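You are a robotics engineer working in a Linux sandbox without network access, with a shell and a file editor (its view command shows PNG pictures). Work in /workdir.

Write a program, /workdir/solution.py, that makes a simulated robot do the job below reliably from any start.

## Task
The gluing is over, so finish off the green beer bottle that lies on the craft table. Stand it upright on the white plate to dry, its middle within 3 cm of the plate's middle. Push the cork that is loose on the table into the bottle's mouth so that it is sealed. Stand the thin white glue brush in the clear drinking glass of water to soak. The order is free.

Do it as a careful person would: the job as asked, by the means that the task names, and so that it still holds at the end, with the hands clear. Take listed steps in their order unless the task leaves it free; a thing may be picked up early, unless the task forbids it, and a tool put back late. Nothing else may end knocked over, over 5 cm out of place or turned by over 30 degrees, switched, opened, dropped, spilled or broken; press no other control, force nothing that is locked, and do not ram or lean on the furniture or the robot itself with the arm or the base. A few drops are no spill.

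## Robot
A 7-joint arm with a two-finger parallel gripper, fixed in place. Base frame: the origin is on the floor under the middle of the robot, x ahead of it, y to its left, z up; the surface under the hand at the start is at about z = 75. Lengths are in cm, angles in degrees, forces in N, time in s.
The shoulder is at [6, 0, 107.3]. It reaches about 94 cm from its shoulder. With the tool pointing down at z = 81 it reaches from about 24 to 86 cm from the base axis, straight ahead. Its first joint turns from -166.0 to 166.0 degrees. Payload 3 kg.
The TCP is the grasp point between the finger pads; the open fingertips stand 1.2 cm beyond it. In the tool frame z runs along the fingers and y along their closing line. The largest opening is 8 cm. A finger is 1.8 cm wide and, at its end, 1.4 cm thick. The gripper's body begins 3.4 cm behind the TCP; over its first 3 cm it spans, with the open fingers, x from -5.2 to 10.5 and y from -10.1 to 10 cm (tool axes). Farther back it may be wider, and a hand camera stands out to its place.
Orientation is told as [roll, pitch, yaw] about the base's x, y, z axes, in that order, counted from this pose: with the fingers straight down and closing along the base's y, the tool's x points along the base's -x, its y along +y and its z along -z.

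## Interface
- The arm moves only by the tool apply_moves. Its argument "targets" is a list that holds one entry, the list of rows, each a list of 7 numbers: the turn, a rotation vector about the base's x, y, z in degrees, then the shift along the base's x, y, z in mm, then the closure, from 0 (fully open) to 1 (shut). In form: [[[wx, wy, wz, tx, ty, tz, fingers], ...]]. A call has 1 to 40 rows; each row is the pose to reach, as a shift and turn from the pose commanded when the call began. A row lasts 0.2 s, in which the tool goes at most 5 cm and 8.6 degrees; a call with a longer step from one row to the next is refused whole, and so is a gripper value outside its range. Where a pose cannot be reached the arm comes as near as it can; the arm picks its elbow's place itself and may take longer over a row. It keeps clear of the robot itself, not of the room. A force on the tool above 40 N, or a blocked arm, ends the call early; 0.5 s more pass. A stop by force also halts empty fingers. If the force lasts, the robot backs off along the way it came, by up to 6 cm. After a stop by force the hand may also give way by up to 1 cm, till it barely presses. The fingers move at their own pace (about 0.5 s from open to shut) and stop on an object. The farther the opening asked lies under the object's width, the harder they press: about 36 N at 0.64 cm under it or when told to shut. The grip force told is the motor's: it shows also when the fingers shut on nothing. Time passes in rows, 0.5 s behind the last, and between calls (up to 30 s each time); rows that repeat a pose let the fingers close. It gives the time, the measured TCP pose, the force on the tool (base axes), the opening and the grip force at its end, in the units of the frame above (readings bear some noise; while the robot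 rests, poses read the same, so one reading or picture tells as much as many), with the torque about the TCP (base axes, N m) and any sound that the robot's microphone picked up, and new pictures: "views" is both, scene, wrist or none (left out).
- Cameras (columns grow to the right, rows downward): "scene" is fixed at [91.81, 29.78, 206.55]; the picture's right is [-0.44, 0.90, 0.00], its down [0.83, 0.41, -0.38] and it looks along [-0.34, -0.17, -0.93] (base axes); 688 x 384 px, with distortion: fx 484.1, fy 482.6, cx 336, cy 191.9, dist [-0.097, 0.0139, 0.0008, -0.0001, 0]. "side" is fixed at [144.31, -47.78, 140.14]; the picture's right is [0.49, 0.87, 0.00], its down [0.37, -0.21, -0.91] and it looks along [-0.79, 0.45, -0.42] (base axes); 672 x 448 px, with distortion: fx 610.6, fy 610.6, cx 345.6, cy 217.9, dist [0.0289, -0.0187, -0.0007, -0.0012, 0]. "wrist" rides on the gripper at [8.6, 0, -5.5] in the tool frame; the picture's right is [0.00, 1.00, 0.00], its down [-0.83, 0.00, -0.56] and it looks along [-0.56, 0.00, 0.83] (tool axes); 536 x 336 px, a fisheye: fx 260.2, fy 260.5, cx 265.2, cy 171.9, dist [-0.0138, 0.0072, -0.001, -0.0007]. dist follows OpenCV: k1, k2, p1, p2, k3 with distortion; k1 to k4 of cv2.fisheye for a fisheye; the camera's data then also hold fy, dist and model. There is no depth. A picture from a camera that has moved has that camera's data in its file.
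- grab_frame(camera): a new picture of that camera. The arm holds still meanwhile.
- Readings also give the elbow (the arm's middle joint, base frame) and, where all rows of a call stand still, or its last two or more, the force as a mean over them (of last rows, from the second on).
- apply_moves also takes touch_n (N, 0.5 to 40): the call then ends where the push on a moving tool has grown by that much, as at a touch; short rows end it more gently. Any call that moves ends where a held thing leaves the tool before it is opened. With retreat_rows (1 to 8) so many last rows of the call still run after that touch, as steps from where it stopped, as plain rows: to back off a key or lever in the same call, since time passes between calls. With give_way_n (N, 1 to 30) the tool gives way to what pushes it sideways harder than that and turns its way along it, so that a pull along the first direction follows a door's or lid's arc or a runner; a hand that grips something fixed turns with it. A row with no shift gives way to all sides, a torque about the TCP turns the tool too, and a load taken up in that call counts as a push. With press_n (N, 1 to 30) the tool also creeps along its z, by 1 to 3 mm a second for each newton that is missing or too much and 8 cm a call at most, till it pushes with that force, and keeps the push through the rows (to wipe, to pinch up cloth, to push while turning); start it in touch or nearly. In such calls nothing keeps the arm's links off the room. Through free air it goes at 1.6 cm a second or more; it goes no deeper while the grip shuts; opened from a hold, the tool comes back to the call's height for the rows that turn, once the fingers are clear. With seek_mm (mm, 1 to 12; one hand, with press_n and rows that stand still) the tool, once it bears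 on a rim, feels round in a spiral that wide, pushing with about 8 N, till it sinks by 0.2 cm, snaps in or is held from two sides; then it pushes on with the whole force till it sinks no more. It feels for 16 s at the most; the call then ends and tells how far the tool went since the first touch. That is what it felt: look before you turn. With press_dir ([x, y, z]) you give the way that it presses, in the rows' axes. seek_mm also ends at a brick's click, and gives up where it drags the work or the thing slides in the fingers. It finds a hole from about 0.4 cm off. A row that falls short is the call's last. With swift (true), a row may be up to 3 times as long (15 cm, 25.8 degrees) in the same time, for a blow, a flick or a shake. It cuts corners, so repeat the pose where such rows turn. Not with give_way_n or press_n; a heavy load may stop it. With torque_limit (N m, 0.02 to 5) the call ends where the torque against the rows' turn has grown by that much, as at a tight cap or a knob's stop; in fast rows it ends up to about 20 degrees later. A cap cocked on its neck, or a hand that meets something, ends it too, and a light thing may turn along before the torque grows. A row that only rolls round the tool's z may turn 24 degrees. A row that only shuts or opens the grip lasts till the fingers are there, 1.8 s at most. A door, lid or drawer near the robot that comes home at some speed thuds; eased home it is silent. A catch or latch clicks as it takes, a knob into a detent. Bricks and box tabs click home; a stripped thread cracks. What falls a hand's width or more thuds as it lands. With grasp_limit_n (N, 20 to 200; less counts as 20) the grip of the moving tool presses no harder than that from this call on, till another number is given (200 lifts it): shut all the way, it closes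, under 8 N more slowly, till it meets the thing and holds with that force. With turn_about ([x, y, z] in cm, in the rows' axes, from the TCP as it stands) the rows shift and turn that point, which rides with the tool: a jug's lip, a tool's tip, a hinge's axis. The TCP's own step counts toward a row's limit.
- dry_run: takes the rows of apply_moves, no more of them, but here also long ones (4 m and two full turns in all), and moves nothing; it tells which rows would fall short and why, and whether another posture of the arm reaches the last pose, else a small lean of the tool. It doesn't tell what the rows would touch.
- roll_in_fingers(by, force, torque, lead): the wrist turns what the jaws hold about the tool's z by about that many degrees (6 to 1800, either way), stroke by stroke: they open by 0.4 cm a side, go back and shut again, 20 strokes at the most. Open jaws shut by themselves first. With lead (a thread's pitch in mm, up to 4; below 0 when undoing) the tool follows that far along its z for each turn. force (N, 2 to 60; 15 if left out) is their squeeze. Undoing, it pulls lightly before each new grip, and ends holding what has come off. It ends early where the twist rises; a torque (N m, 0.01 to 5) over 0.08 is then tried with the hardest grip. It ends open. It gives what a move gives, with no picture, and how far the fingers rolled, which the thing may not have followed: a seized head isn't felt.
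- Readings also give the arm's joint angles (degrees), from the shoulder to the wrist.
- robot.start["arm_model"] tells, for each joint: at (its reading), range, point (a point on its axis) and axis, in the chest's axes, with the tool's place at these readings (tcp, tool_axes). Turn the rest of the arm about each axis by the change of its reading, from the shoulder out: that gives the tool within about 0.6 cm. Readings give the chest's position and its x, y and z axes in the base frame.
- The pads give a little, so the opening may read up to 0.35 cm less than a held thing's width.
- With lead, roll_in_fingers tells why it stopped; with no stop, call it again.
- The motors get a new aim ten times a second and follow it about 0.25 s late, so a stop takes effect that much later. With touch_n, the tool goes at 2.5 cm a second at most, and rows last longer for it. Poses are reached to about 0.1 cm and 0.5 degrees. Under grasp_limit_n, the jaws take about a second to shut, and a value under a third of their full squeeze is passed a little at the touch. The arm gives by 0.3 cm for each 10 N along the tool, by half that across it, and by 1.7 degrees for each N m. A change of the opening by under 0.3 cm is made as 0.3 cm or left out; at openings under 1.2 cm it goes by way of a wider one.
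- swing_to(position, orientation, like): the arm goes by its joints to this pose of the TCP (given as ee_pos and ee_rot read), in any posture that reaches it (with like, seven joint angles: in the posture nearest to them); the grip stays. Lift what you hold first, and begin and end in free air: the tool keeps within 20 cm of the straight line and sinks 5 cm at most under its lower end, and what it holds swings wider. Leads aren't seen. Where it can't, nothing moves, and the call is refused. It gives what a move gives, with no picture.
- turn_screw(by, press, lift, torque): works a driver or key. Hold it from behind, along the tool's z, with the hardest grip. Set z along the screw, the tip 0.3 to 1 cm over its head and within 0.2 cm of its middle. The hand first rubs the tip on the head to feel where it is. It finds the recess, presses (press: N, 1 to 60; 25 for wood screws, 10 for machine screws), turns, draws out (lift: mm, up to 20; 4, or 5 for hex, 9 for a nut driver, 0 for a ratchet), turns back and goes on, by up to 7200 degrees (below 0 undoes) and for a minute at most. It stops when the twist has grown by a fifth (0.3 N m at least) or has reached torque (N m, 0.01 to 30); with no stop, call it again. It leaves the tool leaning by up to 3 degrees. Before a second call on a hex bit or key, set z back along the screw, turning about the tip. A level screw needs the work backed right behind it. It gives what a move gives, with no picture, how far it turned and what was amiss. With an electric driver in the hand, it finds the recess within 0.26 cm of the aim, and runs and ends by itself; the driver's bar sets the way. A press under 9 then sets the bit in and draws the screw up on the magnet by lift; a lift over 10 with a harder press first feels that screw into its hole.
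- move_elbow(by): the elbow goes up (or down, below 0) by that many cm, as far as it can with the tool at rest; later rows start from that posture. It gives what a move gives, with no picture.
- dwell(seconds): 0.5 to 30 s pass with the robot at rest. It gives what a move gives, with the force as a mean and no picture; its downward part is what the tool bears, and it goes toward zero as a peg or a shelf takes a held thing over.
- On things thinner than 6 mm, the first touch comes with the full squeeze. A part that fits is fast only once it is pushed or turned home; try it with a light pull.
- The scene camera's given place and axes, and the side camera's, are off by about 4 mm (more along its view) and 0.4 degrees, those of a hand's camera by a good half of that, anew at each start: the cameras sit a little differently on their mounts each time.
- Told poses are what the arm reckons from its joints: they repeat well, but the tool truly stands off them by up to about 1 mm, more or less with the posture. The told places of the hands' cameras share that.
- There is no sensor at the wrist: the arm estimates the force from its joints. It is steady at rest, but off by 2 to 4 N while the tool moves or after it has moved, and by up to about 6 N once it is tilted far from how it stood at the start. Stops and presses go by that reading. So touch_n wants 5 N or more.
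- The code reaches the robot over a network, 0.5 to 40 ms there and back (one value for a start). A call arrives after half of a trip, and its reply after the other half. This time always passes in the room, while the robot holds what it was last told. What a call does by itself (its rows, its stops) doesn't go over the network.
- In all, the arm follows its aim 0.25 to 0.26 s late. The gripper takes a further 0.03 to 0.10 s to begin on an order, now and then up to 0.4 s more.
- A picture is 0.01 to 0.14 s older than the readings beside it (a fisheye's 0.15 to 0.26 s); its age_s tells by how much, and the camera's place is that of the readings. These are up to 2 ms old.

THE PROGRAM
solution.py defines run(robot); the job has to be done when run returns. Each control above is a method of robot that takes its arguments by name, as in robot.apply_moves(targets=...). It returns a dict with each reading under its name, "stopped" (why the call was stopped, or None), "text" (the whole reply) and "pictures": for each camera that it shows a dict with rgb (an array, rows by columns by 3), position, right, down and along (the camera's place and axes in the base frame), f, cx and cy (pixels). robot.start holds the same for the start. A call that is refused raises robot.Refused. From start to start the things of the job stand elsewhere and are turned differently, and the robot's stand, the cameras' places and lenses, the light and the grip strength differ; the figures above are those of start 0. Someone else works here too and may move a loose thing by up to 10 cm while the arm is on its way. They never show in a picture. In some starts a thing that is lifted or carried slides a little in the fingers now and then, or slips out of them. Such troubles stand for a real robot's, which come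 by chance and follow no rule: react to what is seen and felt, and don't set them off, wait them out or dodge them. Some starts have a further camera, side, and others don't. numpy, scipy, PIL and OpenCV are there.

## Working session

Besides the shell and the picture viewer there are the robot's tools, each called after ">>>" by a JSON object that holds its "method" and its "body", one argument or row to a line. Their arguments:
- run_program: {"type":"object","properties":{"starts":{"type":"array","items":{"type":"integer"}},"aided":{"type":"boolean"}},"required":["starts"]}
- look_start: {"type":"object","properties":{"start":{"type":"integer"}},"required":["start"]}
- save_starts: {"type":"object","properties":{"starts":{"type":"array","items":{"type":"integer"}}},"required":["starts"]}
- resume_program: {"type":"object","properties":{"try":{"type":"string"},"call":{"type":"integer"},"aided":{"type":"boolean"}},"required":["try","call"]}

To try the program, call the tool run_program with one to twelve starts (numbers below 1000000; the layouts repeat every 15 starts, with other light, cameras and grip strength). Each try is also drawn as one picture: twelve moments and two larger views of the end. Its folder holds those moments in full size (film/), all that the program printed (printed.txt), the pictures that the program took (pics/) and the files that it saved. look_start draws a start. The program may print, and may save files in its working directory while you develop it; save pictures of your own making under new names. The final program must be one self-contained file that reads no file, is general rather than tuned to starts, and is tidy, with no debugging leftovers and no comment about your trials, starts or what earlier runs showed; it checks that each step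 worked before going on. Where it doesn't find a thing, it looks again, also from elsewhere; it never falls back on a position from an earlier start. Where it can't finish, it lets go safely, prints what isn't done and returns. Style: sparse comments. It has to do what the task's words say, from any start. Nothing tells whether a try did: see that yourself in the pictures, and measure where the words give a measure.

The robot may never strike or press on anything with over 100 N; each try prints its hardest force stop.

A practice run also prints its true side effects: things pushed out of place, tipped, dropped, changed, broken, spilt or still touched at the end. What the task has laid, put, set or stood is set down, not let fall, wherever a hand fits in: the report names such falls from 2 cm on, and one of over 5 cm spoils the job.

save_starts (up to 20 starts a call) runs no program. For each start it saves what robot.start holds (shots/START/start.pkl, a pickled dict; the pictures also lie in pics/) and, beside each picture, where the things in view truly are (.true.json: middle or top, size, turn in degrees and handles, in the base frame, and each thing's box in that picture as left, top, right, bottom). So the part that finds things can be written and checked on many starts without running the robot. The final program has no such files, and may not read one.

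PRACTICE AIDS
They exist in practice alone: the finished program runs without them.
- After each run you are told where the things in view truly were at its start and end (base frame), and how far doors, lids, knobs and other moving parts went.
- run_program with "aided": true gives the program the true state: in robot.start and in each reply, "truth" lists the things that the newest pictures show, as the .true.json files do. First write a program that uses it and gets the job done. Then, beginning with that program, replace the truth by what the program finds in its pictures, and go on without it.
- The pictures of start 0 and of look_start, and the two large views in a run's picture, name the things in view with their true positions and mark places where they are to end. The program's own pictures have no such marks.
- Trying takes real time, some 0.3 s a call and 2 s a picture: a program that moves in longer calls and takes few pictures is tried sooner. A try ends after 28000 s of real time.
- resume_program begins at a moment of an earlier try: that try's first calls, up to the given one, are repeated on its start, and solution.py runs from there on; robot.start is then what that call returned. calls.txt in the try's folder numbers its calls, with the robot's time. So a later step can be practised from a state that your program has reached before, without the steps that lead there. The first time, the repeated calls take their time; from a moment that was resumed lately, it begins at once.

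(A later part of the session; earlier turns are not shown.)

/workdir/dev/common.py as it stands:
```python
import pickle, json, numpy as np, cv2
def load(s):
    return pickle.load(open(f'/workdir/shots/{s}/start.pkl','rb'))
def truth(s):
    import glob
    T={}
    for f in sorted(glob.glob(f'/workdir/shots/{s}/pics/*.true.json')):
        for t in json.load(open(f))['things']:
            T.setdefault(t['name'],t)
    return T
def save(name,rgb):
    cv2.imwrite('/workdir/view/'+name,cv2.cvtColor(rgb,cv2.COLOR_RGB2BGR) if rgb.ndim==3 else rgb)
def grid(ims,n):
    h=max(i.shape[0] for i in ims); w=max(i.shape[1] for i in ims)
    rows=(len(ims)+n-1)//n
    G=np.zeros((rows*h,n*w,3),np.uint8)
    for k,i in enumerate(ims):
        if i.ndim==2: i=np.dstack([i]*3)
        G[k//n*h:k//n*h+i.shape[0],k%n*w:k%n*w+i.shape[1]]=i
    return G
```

View /workdir/view/sc0.png

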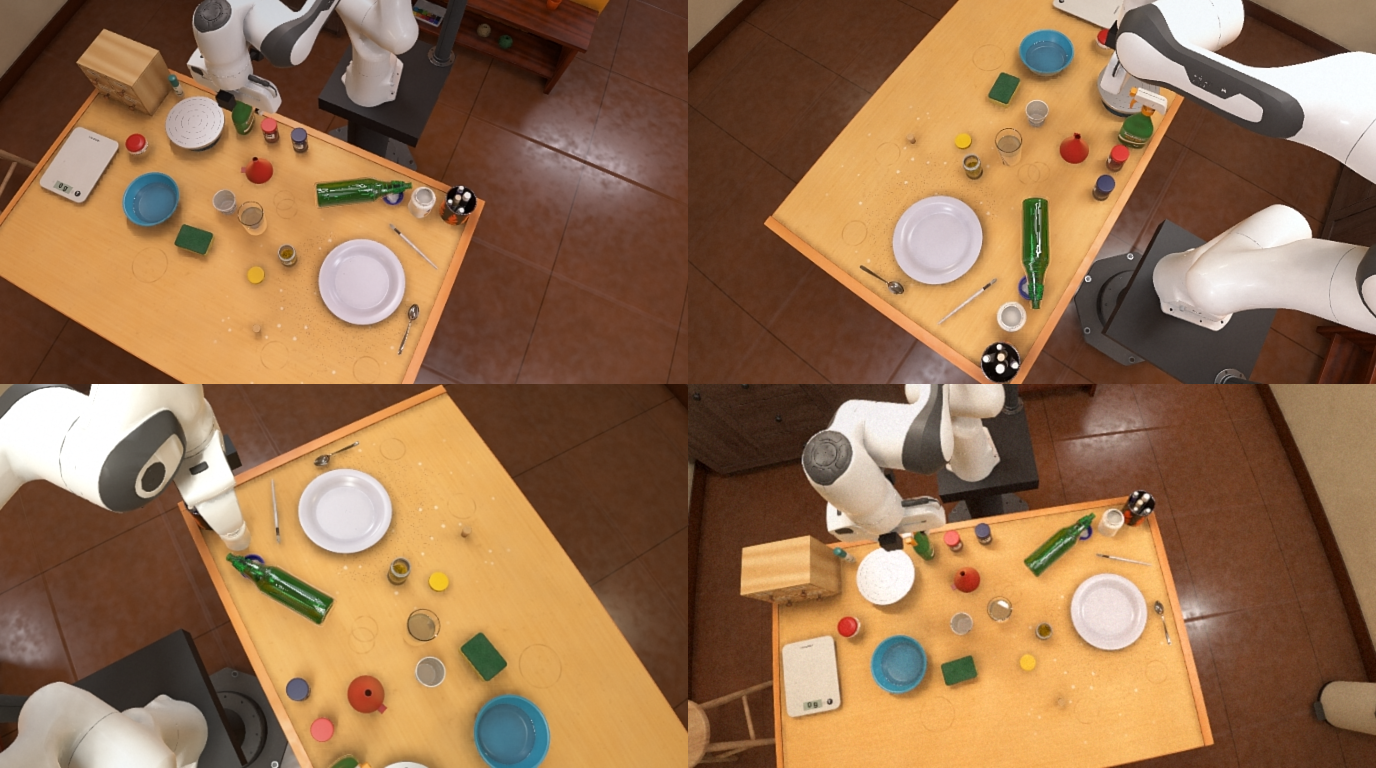

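View /workdir/view/sc1.png

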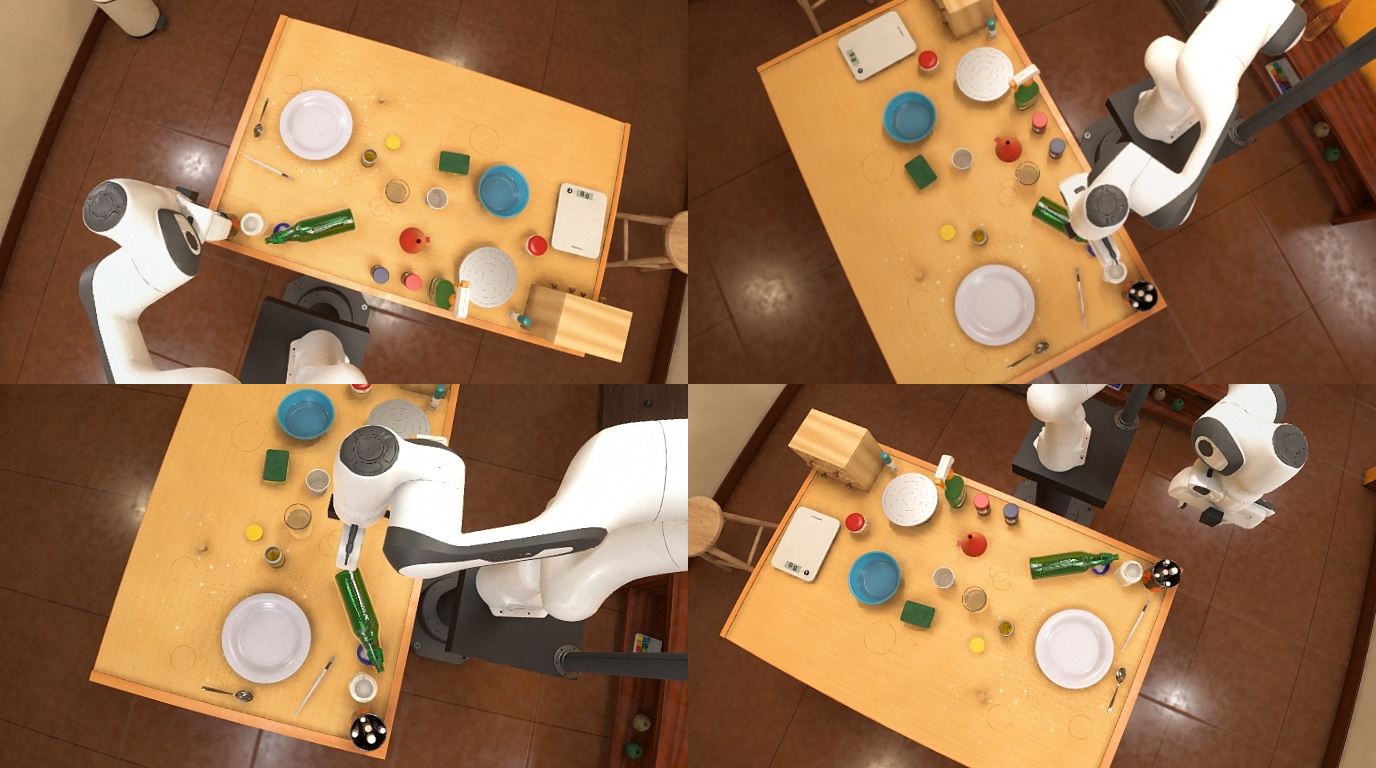

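View /workdir/view/sc2.png

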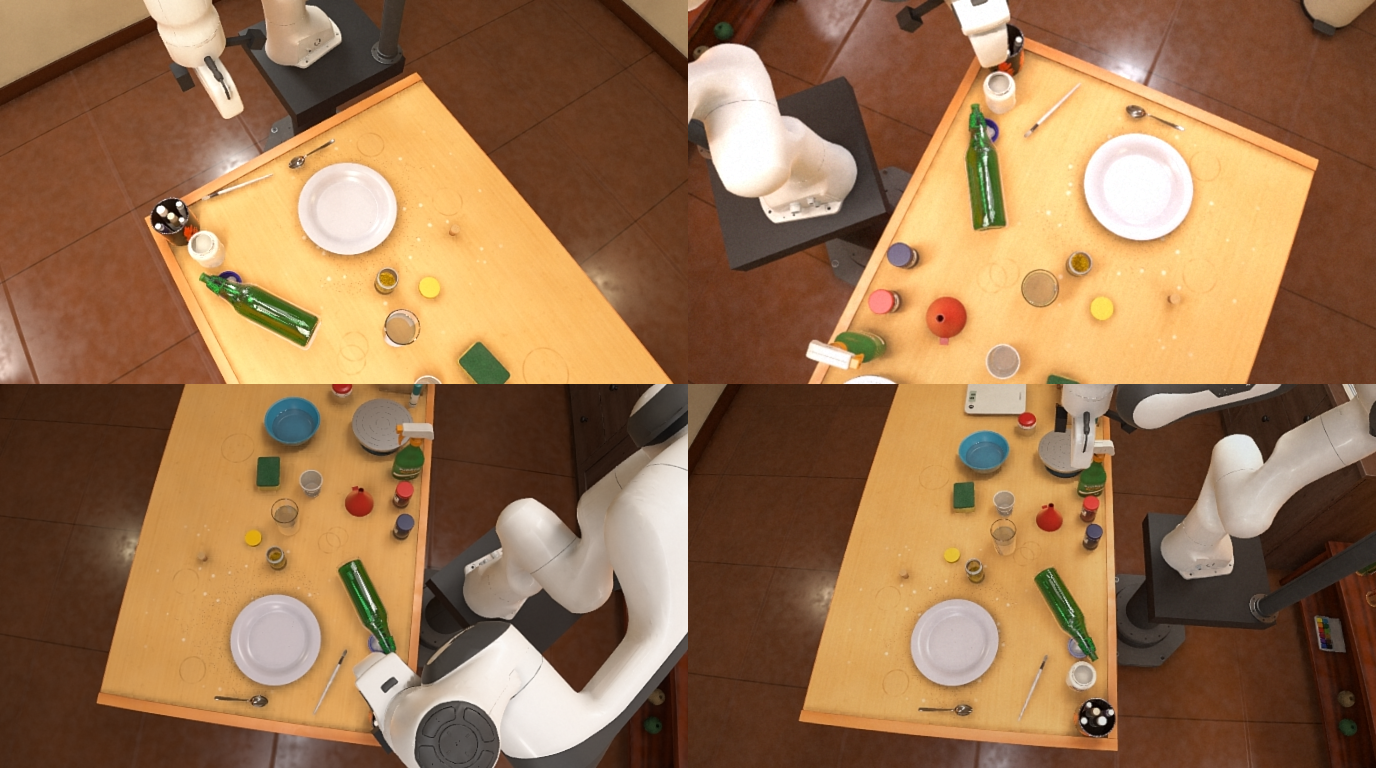

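View /workdir/view/sc3.png

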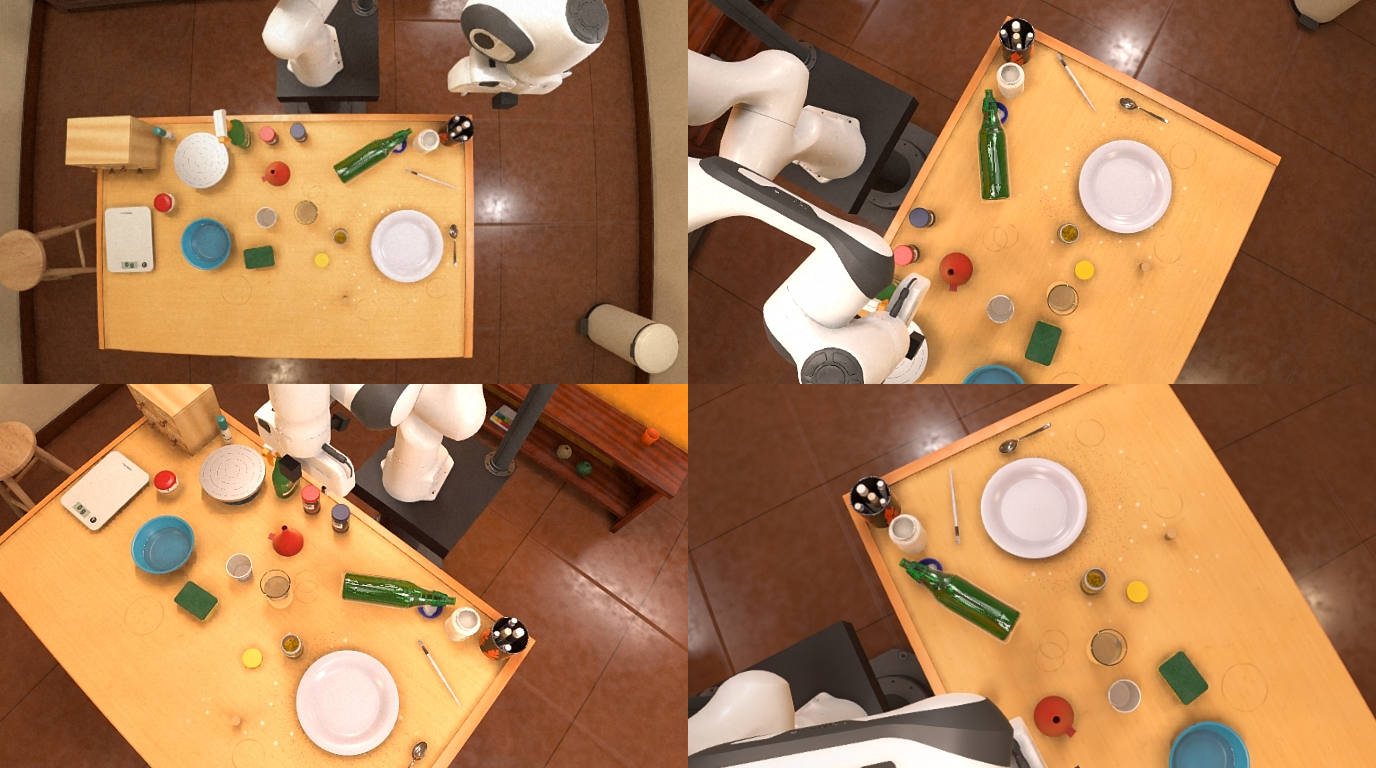

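```bash
cd /workdir/dev; python3 -c "
from common import *
save('wr.png',grid([load(s)['pictures']['wrist']['rgb'] for s in [0,2,5,6,8,9,10,11,13]],3))
save('sd.png',grid([load(s)['pictures']['side']['rgb'] for s in [1,6,8,10]],2))
"
```

```text
(no output)
```

View /workdir/view/wr.png

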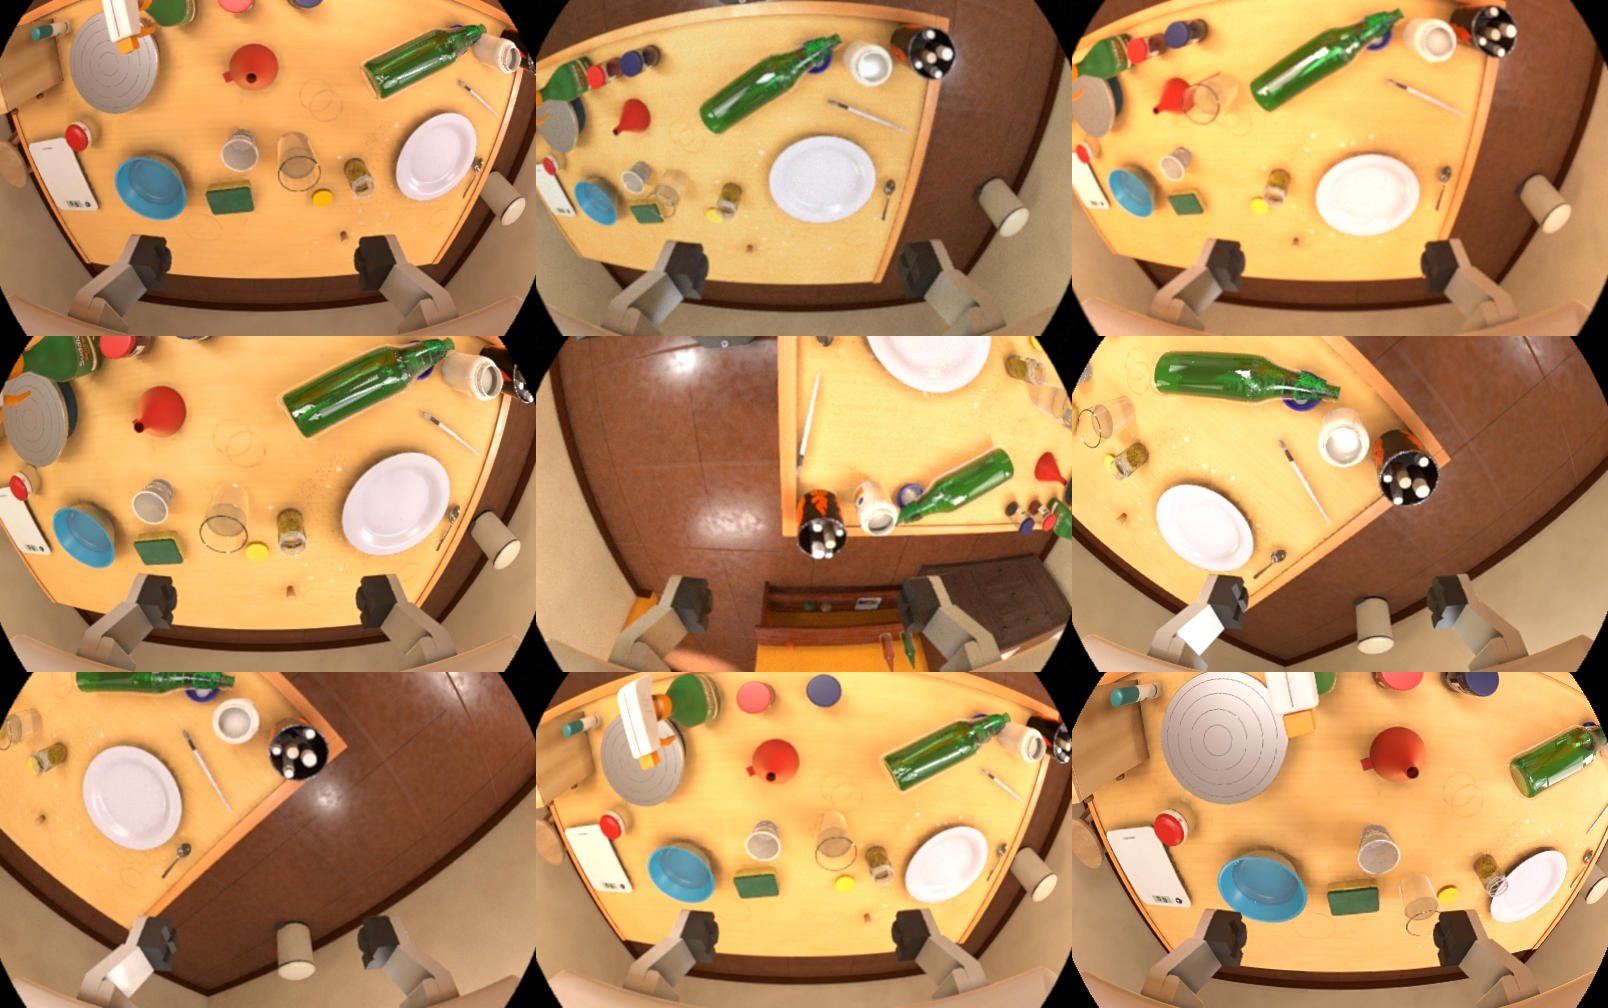

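View /workdir/view/sd.png

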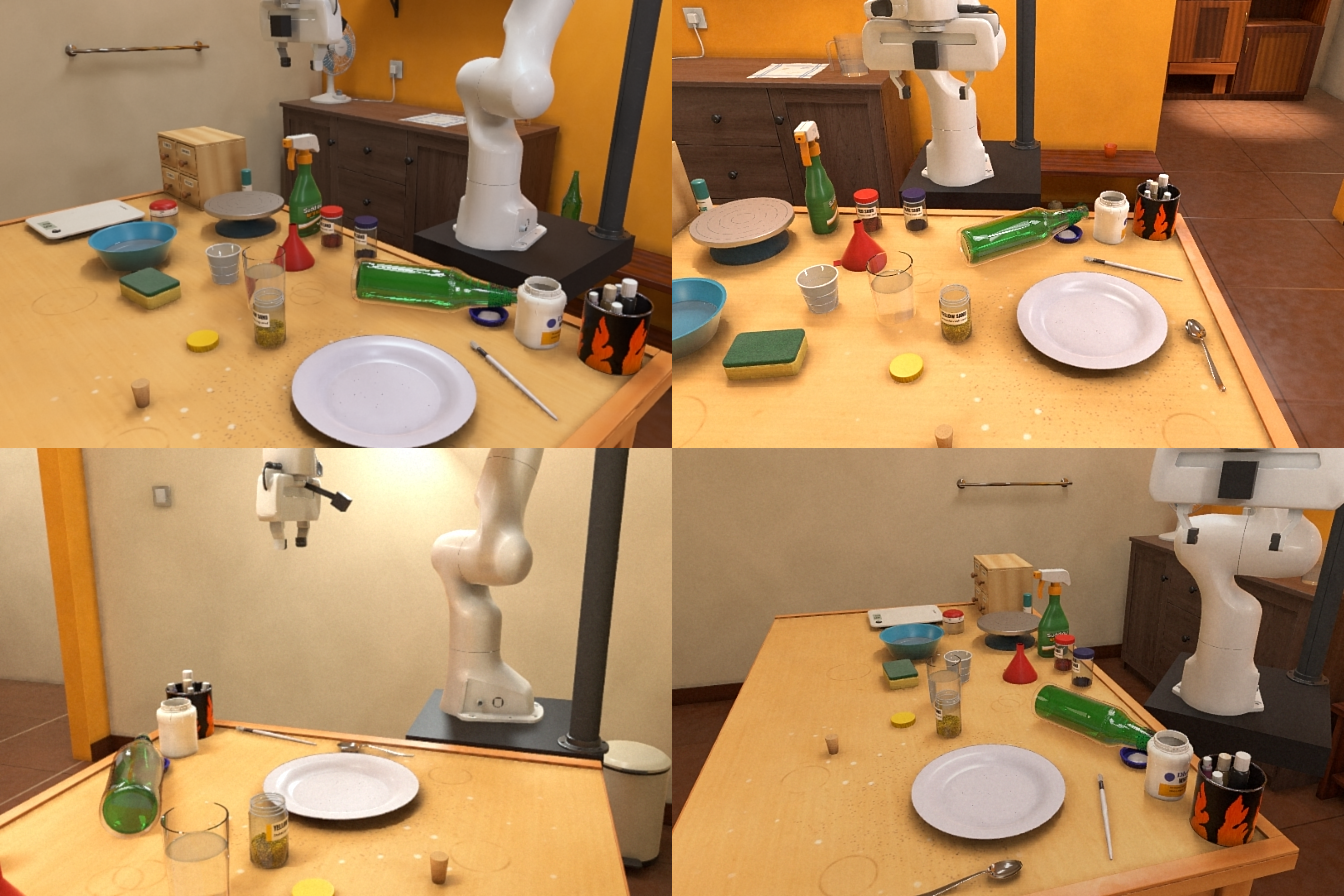

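```bash
cd /workdir/dev; cat > cam.py <<'E'
import numpy as np, cv2
class View:
    def __init__(s,p):
        s.rgb=np.asarray(p['rgb']); s.pos=np.array(p['position'],float)
        R=np.array([p['right'],p['down'],p['along']],float)
        u,_,vt=np.linalg.svd(R); s.R=u@vt
        s.f=np.array([p['f'],p.get('fy',p['f'])]); s.c=np.array([p['cx'],p['cy']])
        s.d=np.array(p.get('dist',[0]*5),float); s.fish=p.get('model')=='fisheye'
        s.K=np.array([[s.f[0],0,s.c[0]],[0,s.f[1],s.c[1]],[0,0,1]])
    def project(s,P):
        q=(np.asarray(P,float)-s.pos)@s.R.T
        x,y,z=q[...,0],q[...,1],q[...,2]
        d=s.d
        if s.fish:
            r=np.hypot(x,y)+1e-9; t=np.arctan2(r,z); t2=t*t
            k=t*(1+t2*(d[0]+t2*(d[1]+t2*(d[2]+t2*d[3]))))/r
            u,v=x*k,y*k
        else:
            z=np.maximum(z,1e-3); x=x/z;y=y/z;r2=np.minimum(x*x+y*y,2.)
            k=1+r2*(d[0]+r2*(d[1]+r2*d[4]))
            u=x*k+2*d[2]*x*y+d[3]*(r2+2*x*x); v=y*k+d[2]*(r2+2*y*y)+2*d[3]*x*y
        return np.stack([u,v],-1)*s.f+s.c
    def rays(s,uv):
        uv=np.asarray(uv,float); p=uv.reshape(-1,1,2)
        if s.fish: n=cv2.fisheye.undistortPoints(p,s.K,s.d[:4])
        else: n=cv2.undistortPoints(p,s.K,s.d)
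        n=n.reshape(-1,2); r=np.c_[n,np.ones(len(n))]@s.R
        r/=np.linalg.norm(r,axis=1,keepdims=True)
        return r.reshape(uv.shape[:-1]+(3,))
    def at(s,uv,z):
        r=s.rays(uv); return s.pos+r*((z-s.pos[2])/r[...,2:3])
    def sample(s,P,img=None,interp=cv2.INTER_LINEAR):
        uv=s.project(P).astype(np.float32)
        return cv2.remap(s.rgb if img is None else img,uv[...,0],uv[...,1],interp)
def plane(o,ex,ey,xs,ys):
    return np.asarray(o,float)+np.asarray(ex,float)*xs[None,:,None]+np.asarray(ey,float)*ys[:,None,None]
E
python3 -c "
from common import *
from cam import *
ims=[]
for s in range(15):
    v=View(load(s)['pictures']['scene'])
    xs=np.arange(-60,90,.4); ys=np.arange(-10,110,.4)
    im=v.sample(plane([0,0,76],[0,1,0],[1,0,0],xs,ys))
    cv2.circle(im,(150,25),int(86/.4),(0,255,0),1); cv2.circle(im,(150,25),3,(0,255,0),1)
    cv2.putText(im,str(s),(5,20),0,.7,(255,255,0),2)
    ims.append(im)
save('top.png',grid(ims,4))
ims=[]
for s in [1,9,13,14]:
    d=load(s);T=truth(s);b=T['beer bottle'];a=np.radians(b['yaw']-90)
    e=np.array([np.cos(a),np.sin(a),0]);
    for c in ['scene','wrist']:
        v=View(d['pictures'][c])
        n=np.cross(v.pos-b['centre'],e);n/=np.linalg.norm(n)
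        im=v.sample(plane(b['centre'],e,n,np.arange(-16,24,.05),np.arange(-6,6,.05)),interp=cv2.INTER_CUBIC)
        for x in range(-16,24,2): cv2.line(im,((x+16)*20,0),((x+16)*20,10 if x%10 else 25),(0,0,255))
        for y in range(-6,6): cv2.line(im,(0,(y+6)*20),(10,(y+6)*20),(0,0,255))
        ims.append(im)
save('bot.png',grid(ims,2))
"
```

```text
(no output)
```

View /workdir/view/top.png

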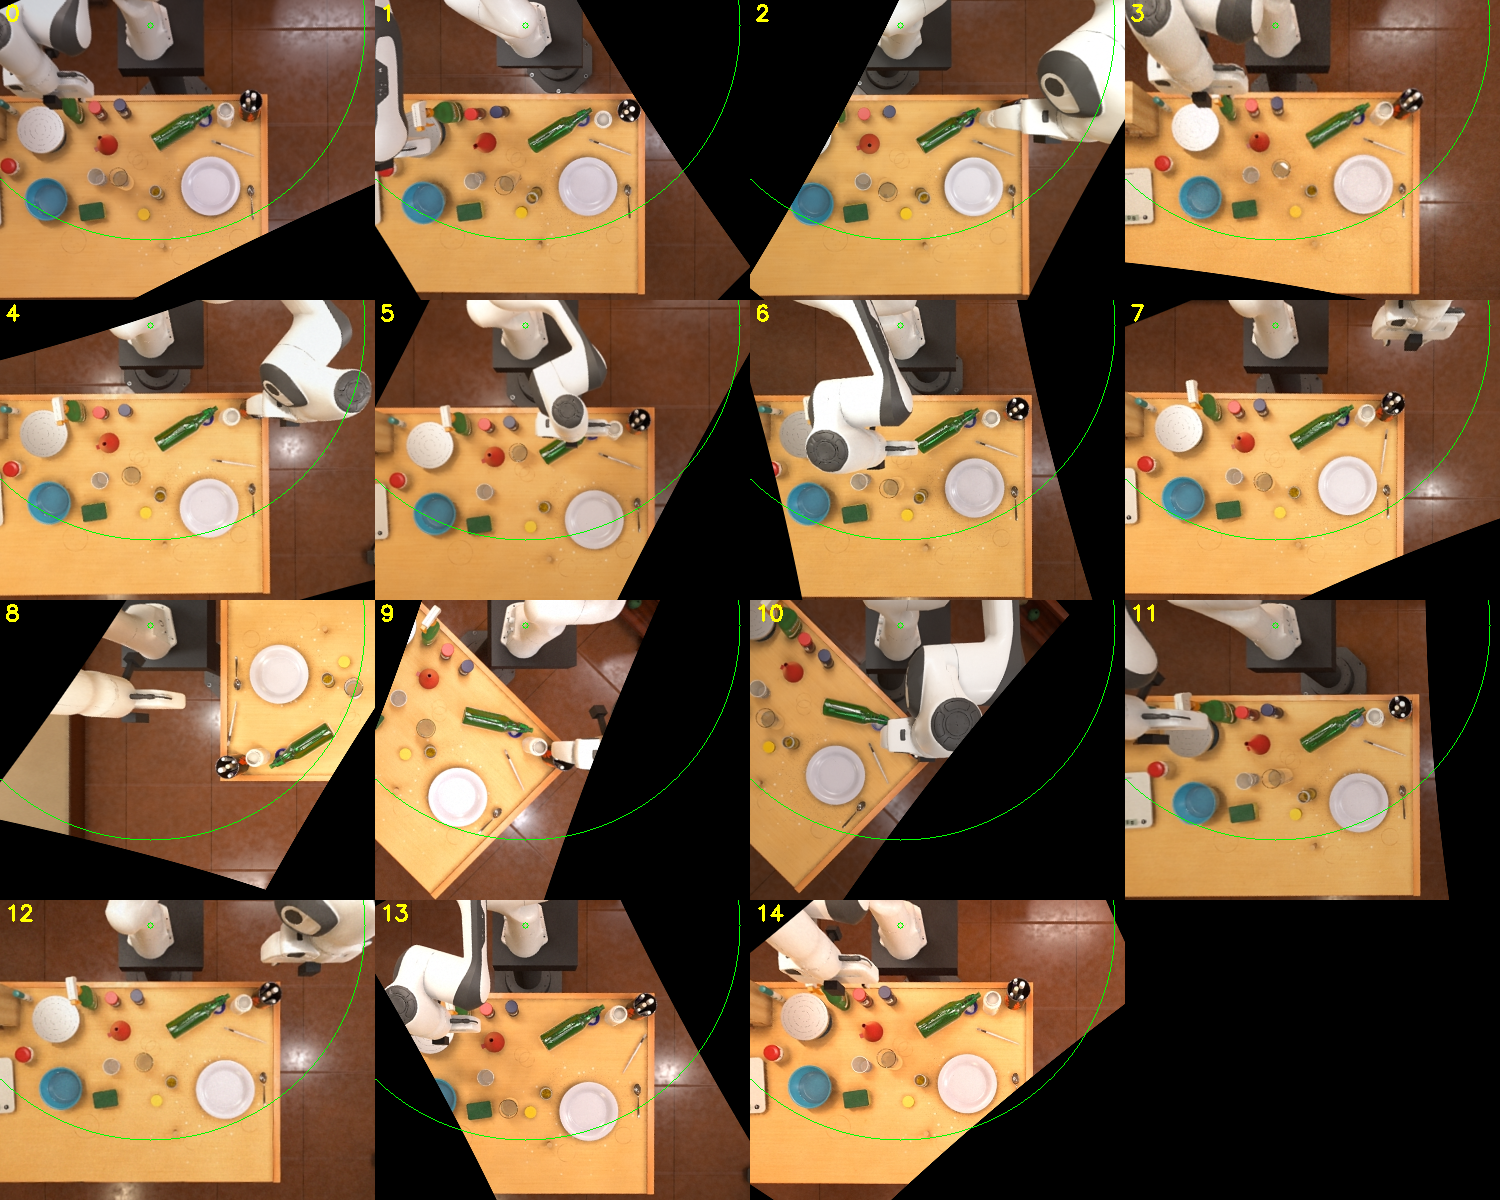

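View /workdir/view/bot.png

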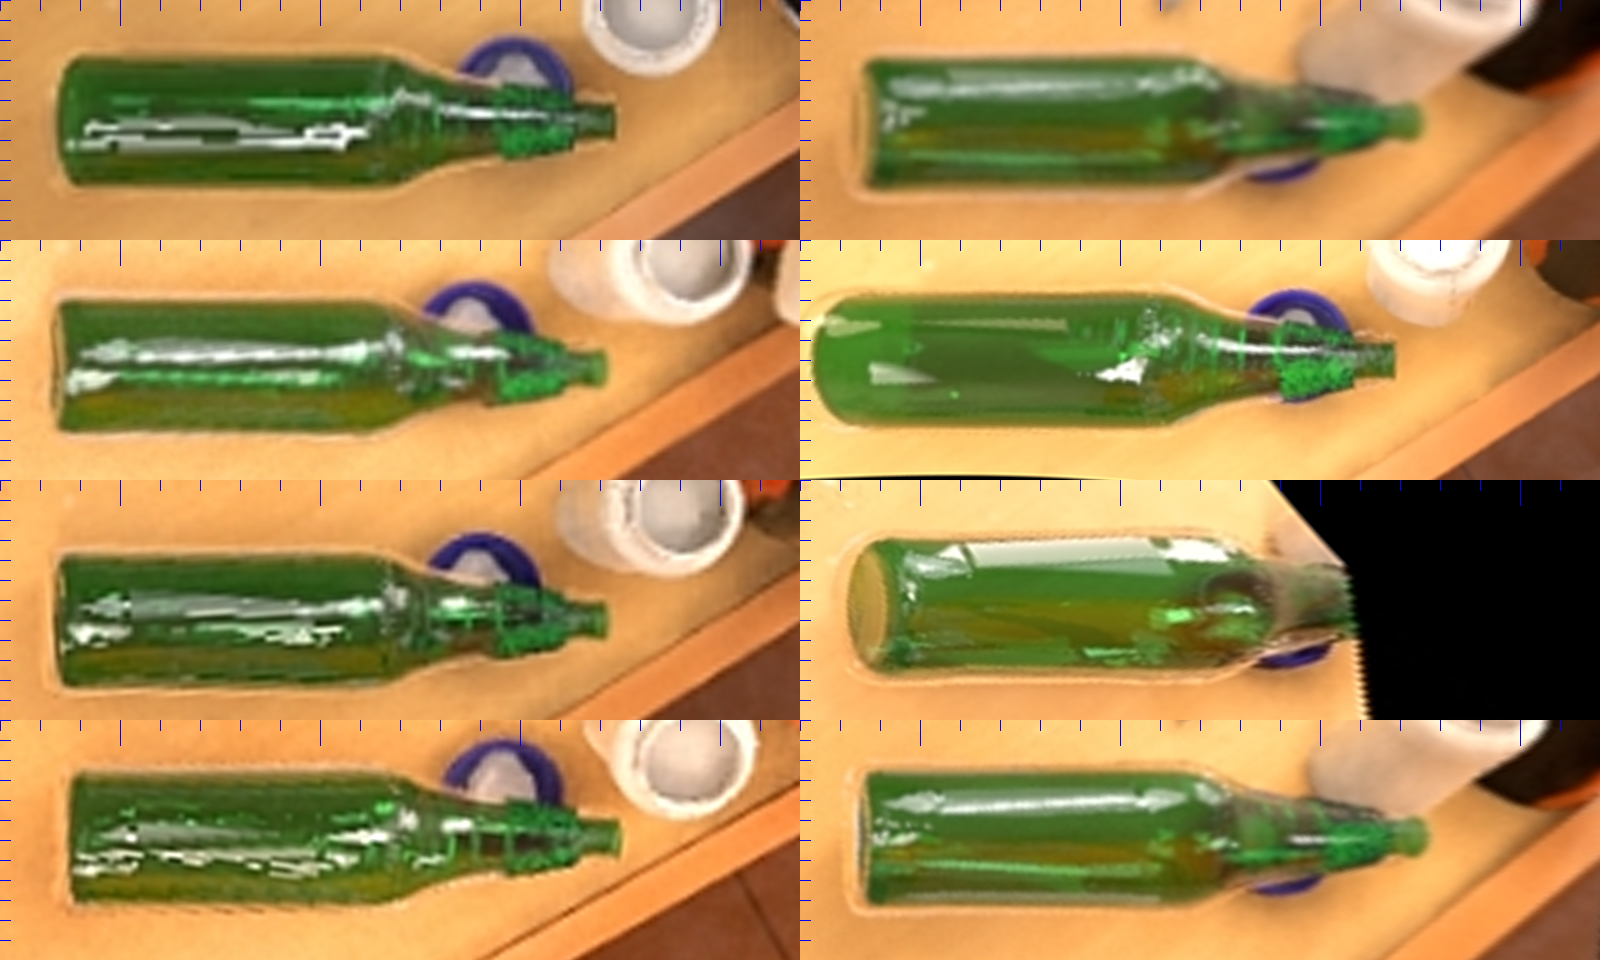

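```bash
cd /workdir/dev; python3 -c "
from common import *
from cam import *
ims=[]
for s in [8,6,10,7,11,2,4,19]:
    d=load(s)
    v=View(d['pictures']['side'])
    p=np.array(d['ee_pos']);r=p-v.pos;n=np.cross(r,[0,0,1]);n/=np.linalg.norm(n)
    im=v.sample(plane(p,n,[0,0,-1],np.arange(-16,16,.08),np.arange(-26,4,.08)),interp=cv2.INTER_CUBIC)
    for x in range(-16,16,2): cv2.line(im,(int((x+16)*12.5),375),(int((x+16)*12.5),365 if x%10 else 350),(0,0,255))
    for y in range(-26,4,2): cv2.line(im,(0,int((y+26)*12.5)),(10 if y%10 else 25,int((y+26)*12.5)),(0,0,255))
    cv2.putText(im,f'{s} right={n[:2].round(2)}',(30,20),0,.6,(255,255,0),2)
    ims.append(im)
save('hand.png',grid(ims,4))
for s in range(20):
    d=load(s);print(s,(d['pictures']['wrist']['position']-d['ee_pos']).round(2),d['pictures']['wrist']['along'],d['pictures']['wrist']['cx'],d['pictures']['wrist']['cy'],d['joint angles'])
"
```

```text
0 [-8.5  -0.07  5.41] [ 0.5618  0.0021 -0.8273] 265.2 171.9 [-18.8, -21.2, -1.4, 131.0, -0.4, 70.2, -19.8]
1 [-8.51  0.09  5.4 ] [ 0.5627  0.0009 -0.8267] 265.2 171.9 [-24.2, -25.9, -3.9, 135.9, -1.8, 69.9, -27.1]
2 [-8.66 -0.09  5.41] [ 5.626e-01 -2.000e-04 -8.267e-01] 265.2 171.9 [34.0, -26.8, 2.4, 131.4, 1.1, 75.5, 35.9]
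3 [-8.6   0.08  5.41] [ 5.606e-01  5.000e-04 -8.280e-01] 265.2 171.9 [-18.1, -25.1, -1.2, 134.4, -0.5, 70.7, -19.0]
4 [-8.66  0.03  5.44] [ 0.563   0.001  -0.8265] 265.2 171.9 [49.6, -12.3, 0.1, 129.9, 0.0, 62.4, 49.6]
5 [-8.66  0.01  5.4 ] [ 5.615e-01 -8.000e-04 -8.275e-01] 265.2 171.9 [24.2, -14.6, 1.2, 122.9, 0.3, 71.8, 25.3]
6 [-8.57 -0.1   5.42] [ 5.625e-01  4.000e-04 -8.268e-01] 265.2 171.9 [4.7, -21.8, 0.8, 141.0, 0.3, 60.8, 5.3]
7 [-8.62  0.07  5.42] [ 5.620e-01 -7.000e-04 -8.272e-01] 265.2 171.9 [63.6, -17.0, 0.4, 137.1, 0.2, 60.0, 64.0]
8 [-8.65  0.12  5.44] [ 5.621e-01 -7.000e-04 -8.271e-01] 265.2 171.9 [45.8, -22.1, 1.3, 135.1, 0.5, 67.0, 46.8]
9 [-8.55 -0.12  5.42] [ 5.617e-01  4.000e-04 -8.273e-01] 265.2 171.9 [1.1, -28.3, 0.4, 144.3, 0.1, 64.1, 1.3]
10 [-8.47  0.02  5.44] [ 0.5642  0.0011 -0.8256] 265.2 171.9 [1.1, -23.5, 2.1, 131.5, 0.8, 72.0, 2.6]
11 [-8.67  0.    5.4 ] [ 5.618e-01 -8.000e-04 -8.273e-01] 265.2 171.9 [-1.4, -32.5, -1.9, 140.9, -1.1, 71.7, -2.7]
12 [-8.64  0.02  5.45] [ 0.5595 -0.     -0.8288] 265.2 171.9 [58.6, -19.2, 1.2, 127.2, 0.5, 72.0, 59.7]
13 [-8.7  -0.04  5.41] [ 5.600e-01  3.000e-04 -8.285e-01] 265.2 171.9 [11.7, -19.3, -36.5, 136.7, -13.2, 59.7, -16.5]
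14 [-8.64  0.09  5.41] [ 0.5619  0.001  -0.8272] 265.2 171.9 [-4.1, -40.4, -5.0, 154.4, -3.6, 65.9, -6.6]
15 [-8.66  0.04  5.39] [ 0.5633 -0.0009 -0.8262] 265.2 171.9 [-23.4, -26.4, -5.9, 136.9, -2.7, 69.4, -27.6]
16 [-8.45  0.09  5.44] [ 0.5614  0.0012 -0.8275] 265.2 171.9 [-4.4, -32.2, -1.1, 148.7, -0.6, 63.6, -5.0]
17 [-8.66 -0.09  5.32] [ 0.5604  0.0015 -0.8283] 265.2 171.9 [-1.8, -19.7, -1.7, 132.2, -0.6, 67.5, -3.2]
18 [-8.71 -0.05  5.39] [ 5.637e-01  2.000e-04 -8.260e-01] 265.2 171.9 [51.3, -16.8, 0.0, 132.0, -0.2, 64.8, 51.1]
19 [-8.47 -0.06  5.43] [ 5.620e-01  8.000e-04 -8.272e-01] 265.2 171.9 [51.5, -19.5, 0.2, 133.6, 0.1, 65.8, 51.7]
```

View /workdir/view/hand.png

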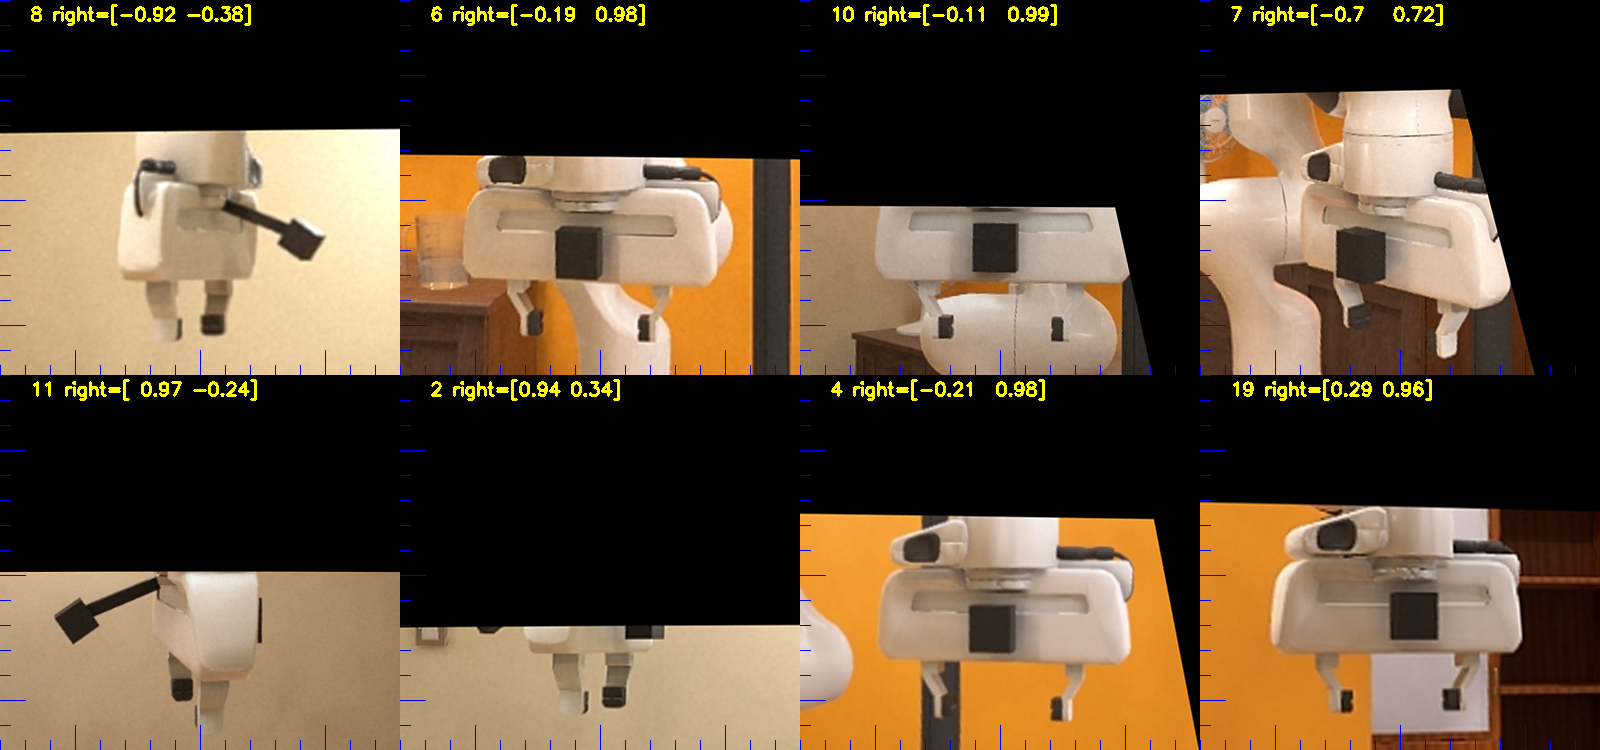

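```bash
cd /workdir/dev; cat > base.py <<'E'
import numpy as np, cv2, pickle
from scipy.spatial.transform import Rotation as Rot
UP=np.array([0,0,1.]); R0=np.diag([-1.,1,-1])
def unit(v):
    v=np.asarray(v,float); return v/np.linalg.norm(v)
def turn(axis,deg): return Rot.from_rotvec(unit(axis)*np.radians(deg)).as_matrix()
def heading(deg): return np.array([np.cos(np.radians(deg)),np.sin(np.radians(deg)),0])
def tool(yaw,lean=0):
    return turn(UP,yaw)@turn([0,1,0],-lean)@R0
class Arm:
    def __init__(s,robot):
        s.r=robot; s.take(robot.start); s.grip=0. if s.last['grip_force']<3 and s.last['opening']>7.9 else 1.; s.n=0
    def take(s,d):
        s.last=d; s.p=np.array(d['ee_pos']); s.R=Rot.from_euler('xyz',d['ee_rot'],degrees=True).as_matrix()@R0
        return d
    def move(s,p=None,R=None,grip=None,step=4.,ang=8.,hold=0,**k):
        p=s.p if p is None else np.asarray(p,float); R=s.R if R is None else R
        if grip is not None: s.grip=grip
        w=Rot.from_matrix(R@s.R.T).as_rotvec(degrees=True); t=p-s.p
        n=int(max(1,np.ceil(np.linalg.norm(t)/step),np.ceil(np.linalg.norm(w)/ang)))
        rows=[[*(w*i/n),*(t*10*i/n),s.grip] for i in range(1,n+1)]
        rows+=[rows[-1]]*hold
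        d=s.take(s.r.apply_moves(targets=[[[float(x) for x in r] for r in rows]],**k))
        print('move',p.round(2),'->',d['ee_pos'],d['ee_rot'],'F',d['ft_force'],'T',d['wrist_torque'],'op',d['opening'],d['grip_force'],d['joint angles'],d['stopped'])
        return d
    def snap(s,cam='wrist'):
        d=s.r.grab_frame(camera=cam); s.n+=1
        return d
E
cat > e1.py <<'E'
def run(robot):
    a=Arm(robot)
    T={t['name']:t for t in robot.start['truth']}
    a.move([70,6,100],tool(5,20))
    d=a.snap(); print(d.keys(), d['text']); print([ (t['name'],t.get('centre'),t.get('size')) for t in d['truth']])
    a.move([84,6,84],tool(5,25))
    d=a.snap(); print([ (t['name'],t.get('centre'),t.get('size')) for t in d['truth']])
    print(a.last['text'])
    a.move([62.7,-9.6,98],tool(0,0)); a.snap()
    a.move([49.3,33,95],tool(0,0)); a.snap()
    a.move([41.4,14,100],tool(0,-20)); a.snap()
    b=np.array(T['beer bottle']['centre'])
    a.move(b+[0,0,8],tool(-58,0)); a.snap()
    a.move(b+[0,0,6],tool(-58,0))
    a.move(b+[0,0,.6],tool(-58,0),step=.5,touch_n=8); a.snap(); a.snap('side')
    print(a.last['text'])
    a.move(grip=1,hold=3)
    print(robot.dwell(seconds=1)['text'])
    a.move(b+[0,0,4],step=1,hold=3)
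    print(robot.dwell(seconds=1)['text'])
    d=a.snap('side'); print(d['truth'][0])
    a.move(b+[0,0,0],step=.5,touch_n=8)
    a.move(grip=0,hold=3)
    a.move(b+[0,0,10])
    e=heading(122)
    a.move(b+e*7.5+[0,0,10]); a.snap()
    a.move(b+e*7.5,step=.5,touch_n=8); a.snap(); a.snap('side')
    a.move(grip=1,hold=3)
    a.move(a.p+[0,0,4],step=1,hold=3)
    print(robot.dwell(seconds=1)['text'])
    d=a.snap('side'); print(d['truth'][0])
    a.move(a.p+[0,0,-4],step=.5,touch_n=8)
    a.move(grip=0,hold=3)
    a.move(b+e*7.5+[0,0,15])
    print(robot.dry_run(targets=[[[0,0,0,500,0,0,0],[0,0,0,700,0,0,0]]]))
E
cat base.py e1.py > ../solution.py
```

```text
(no output)
```

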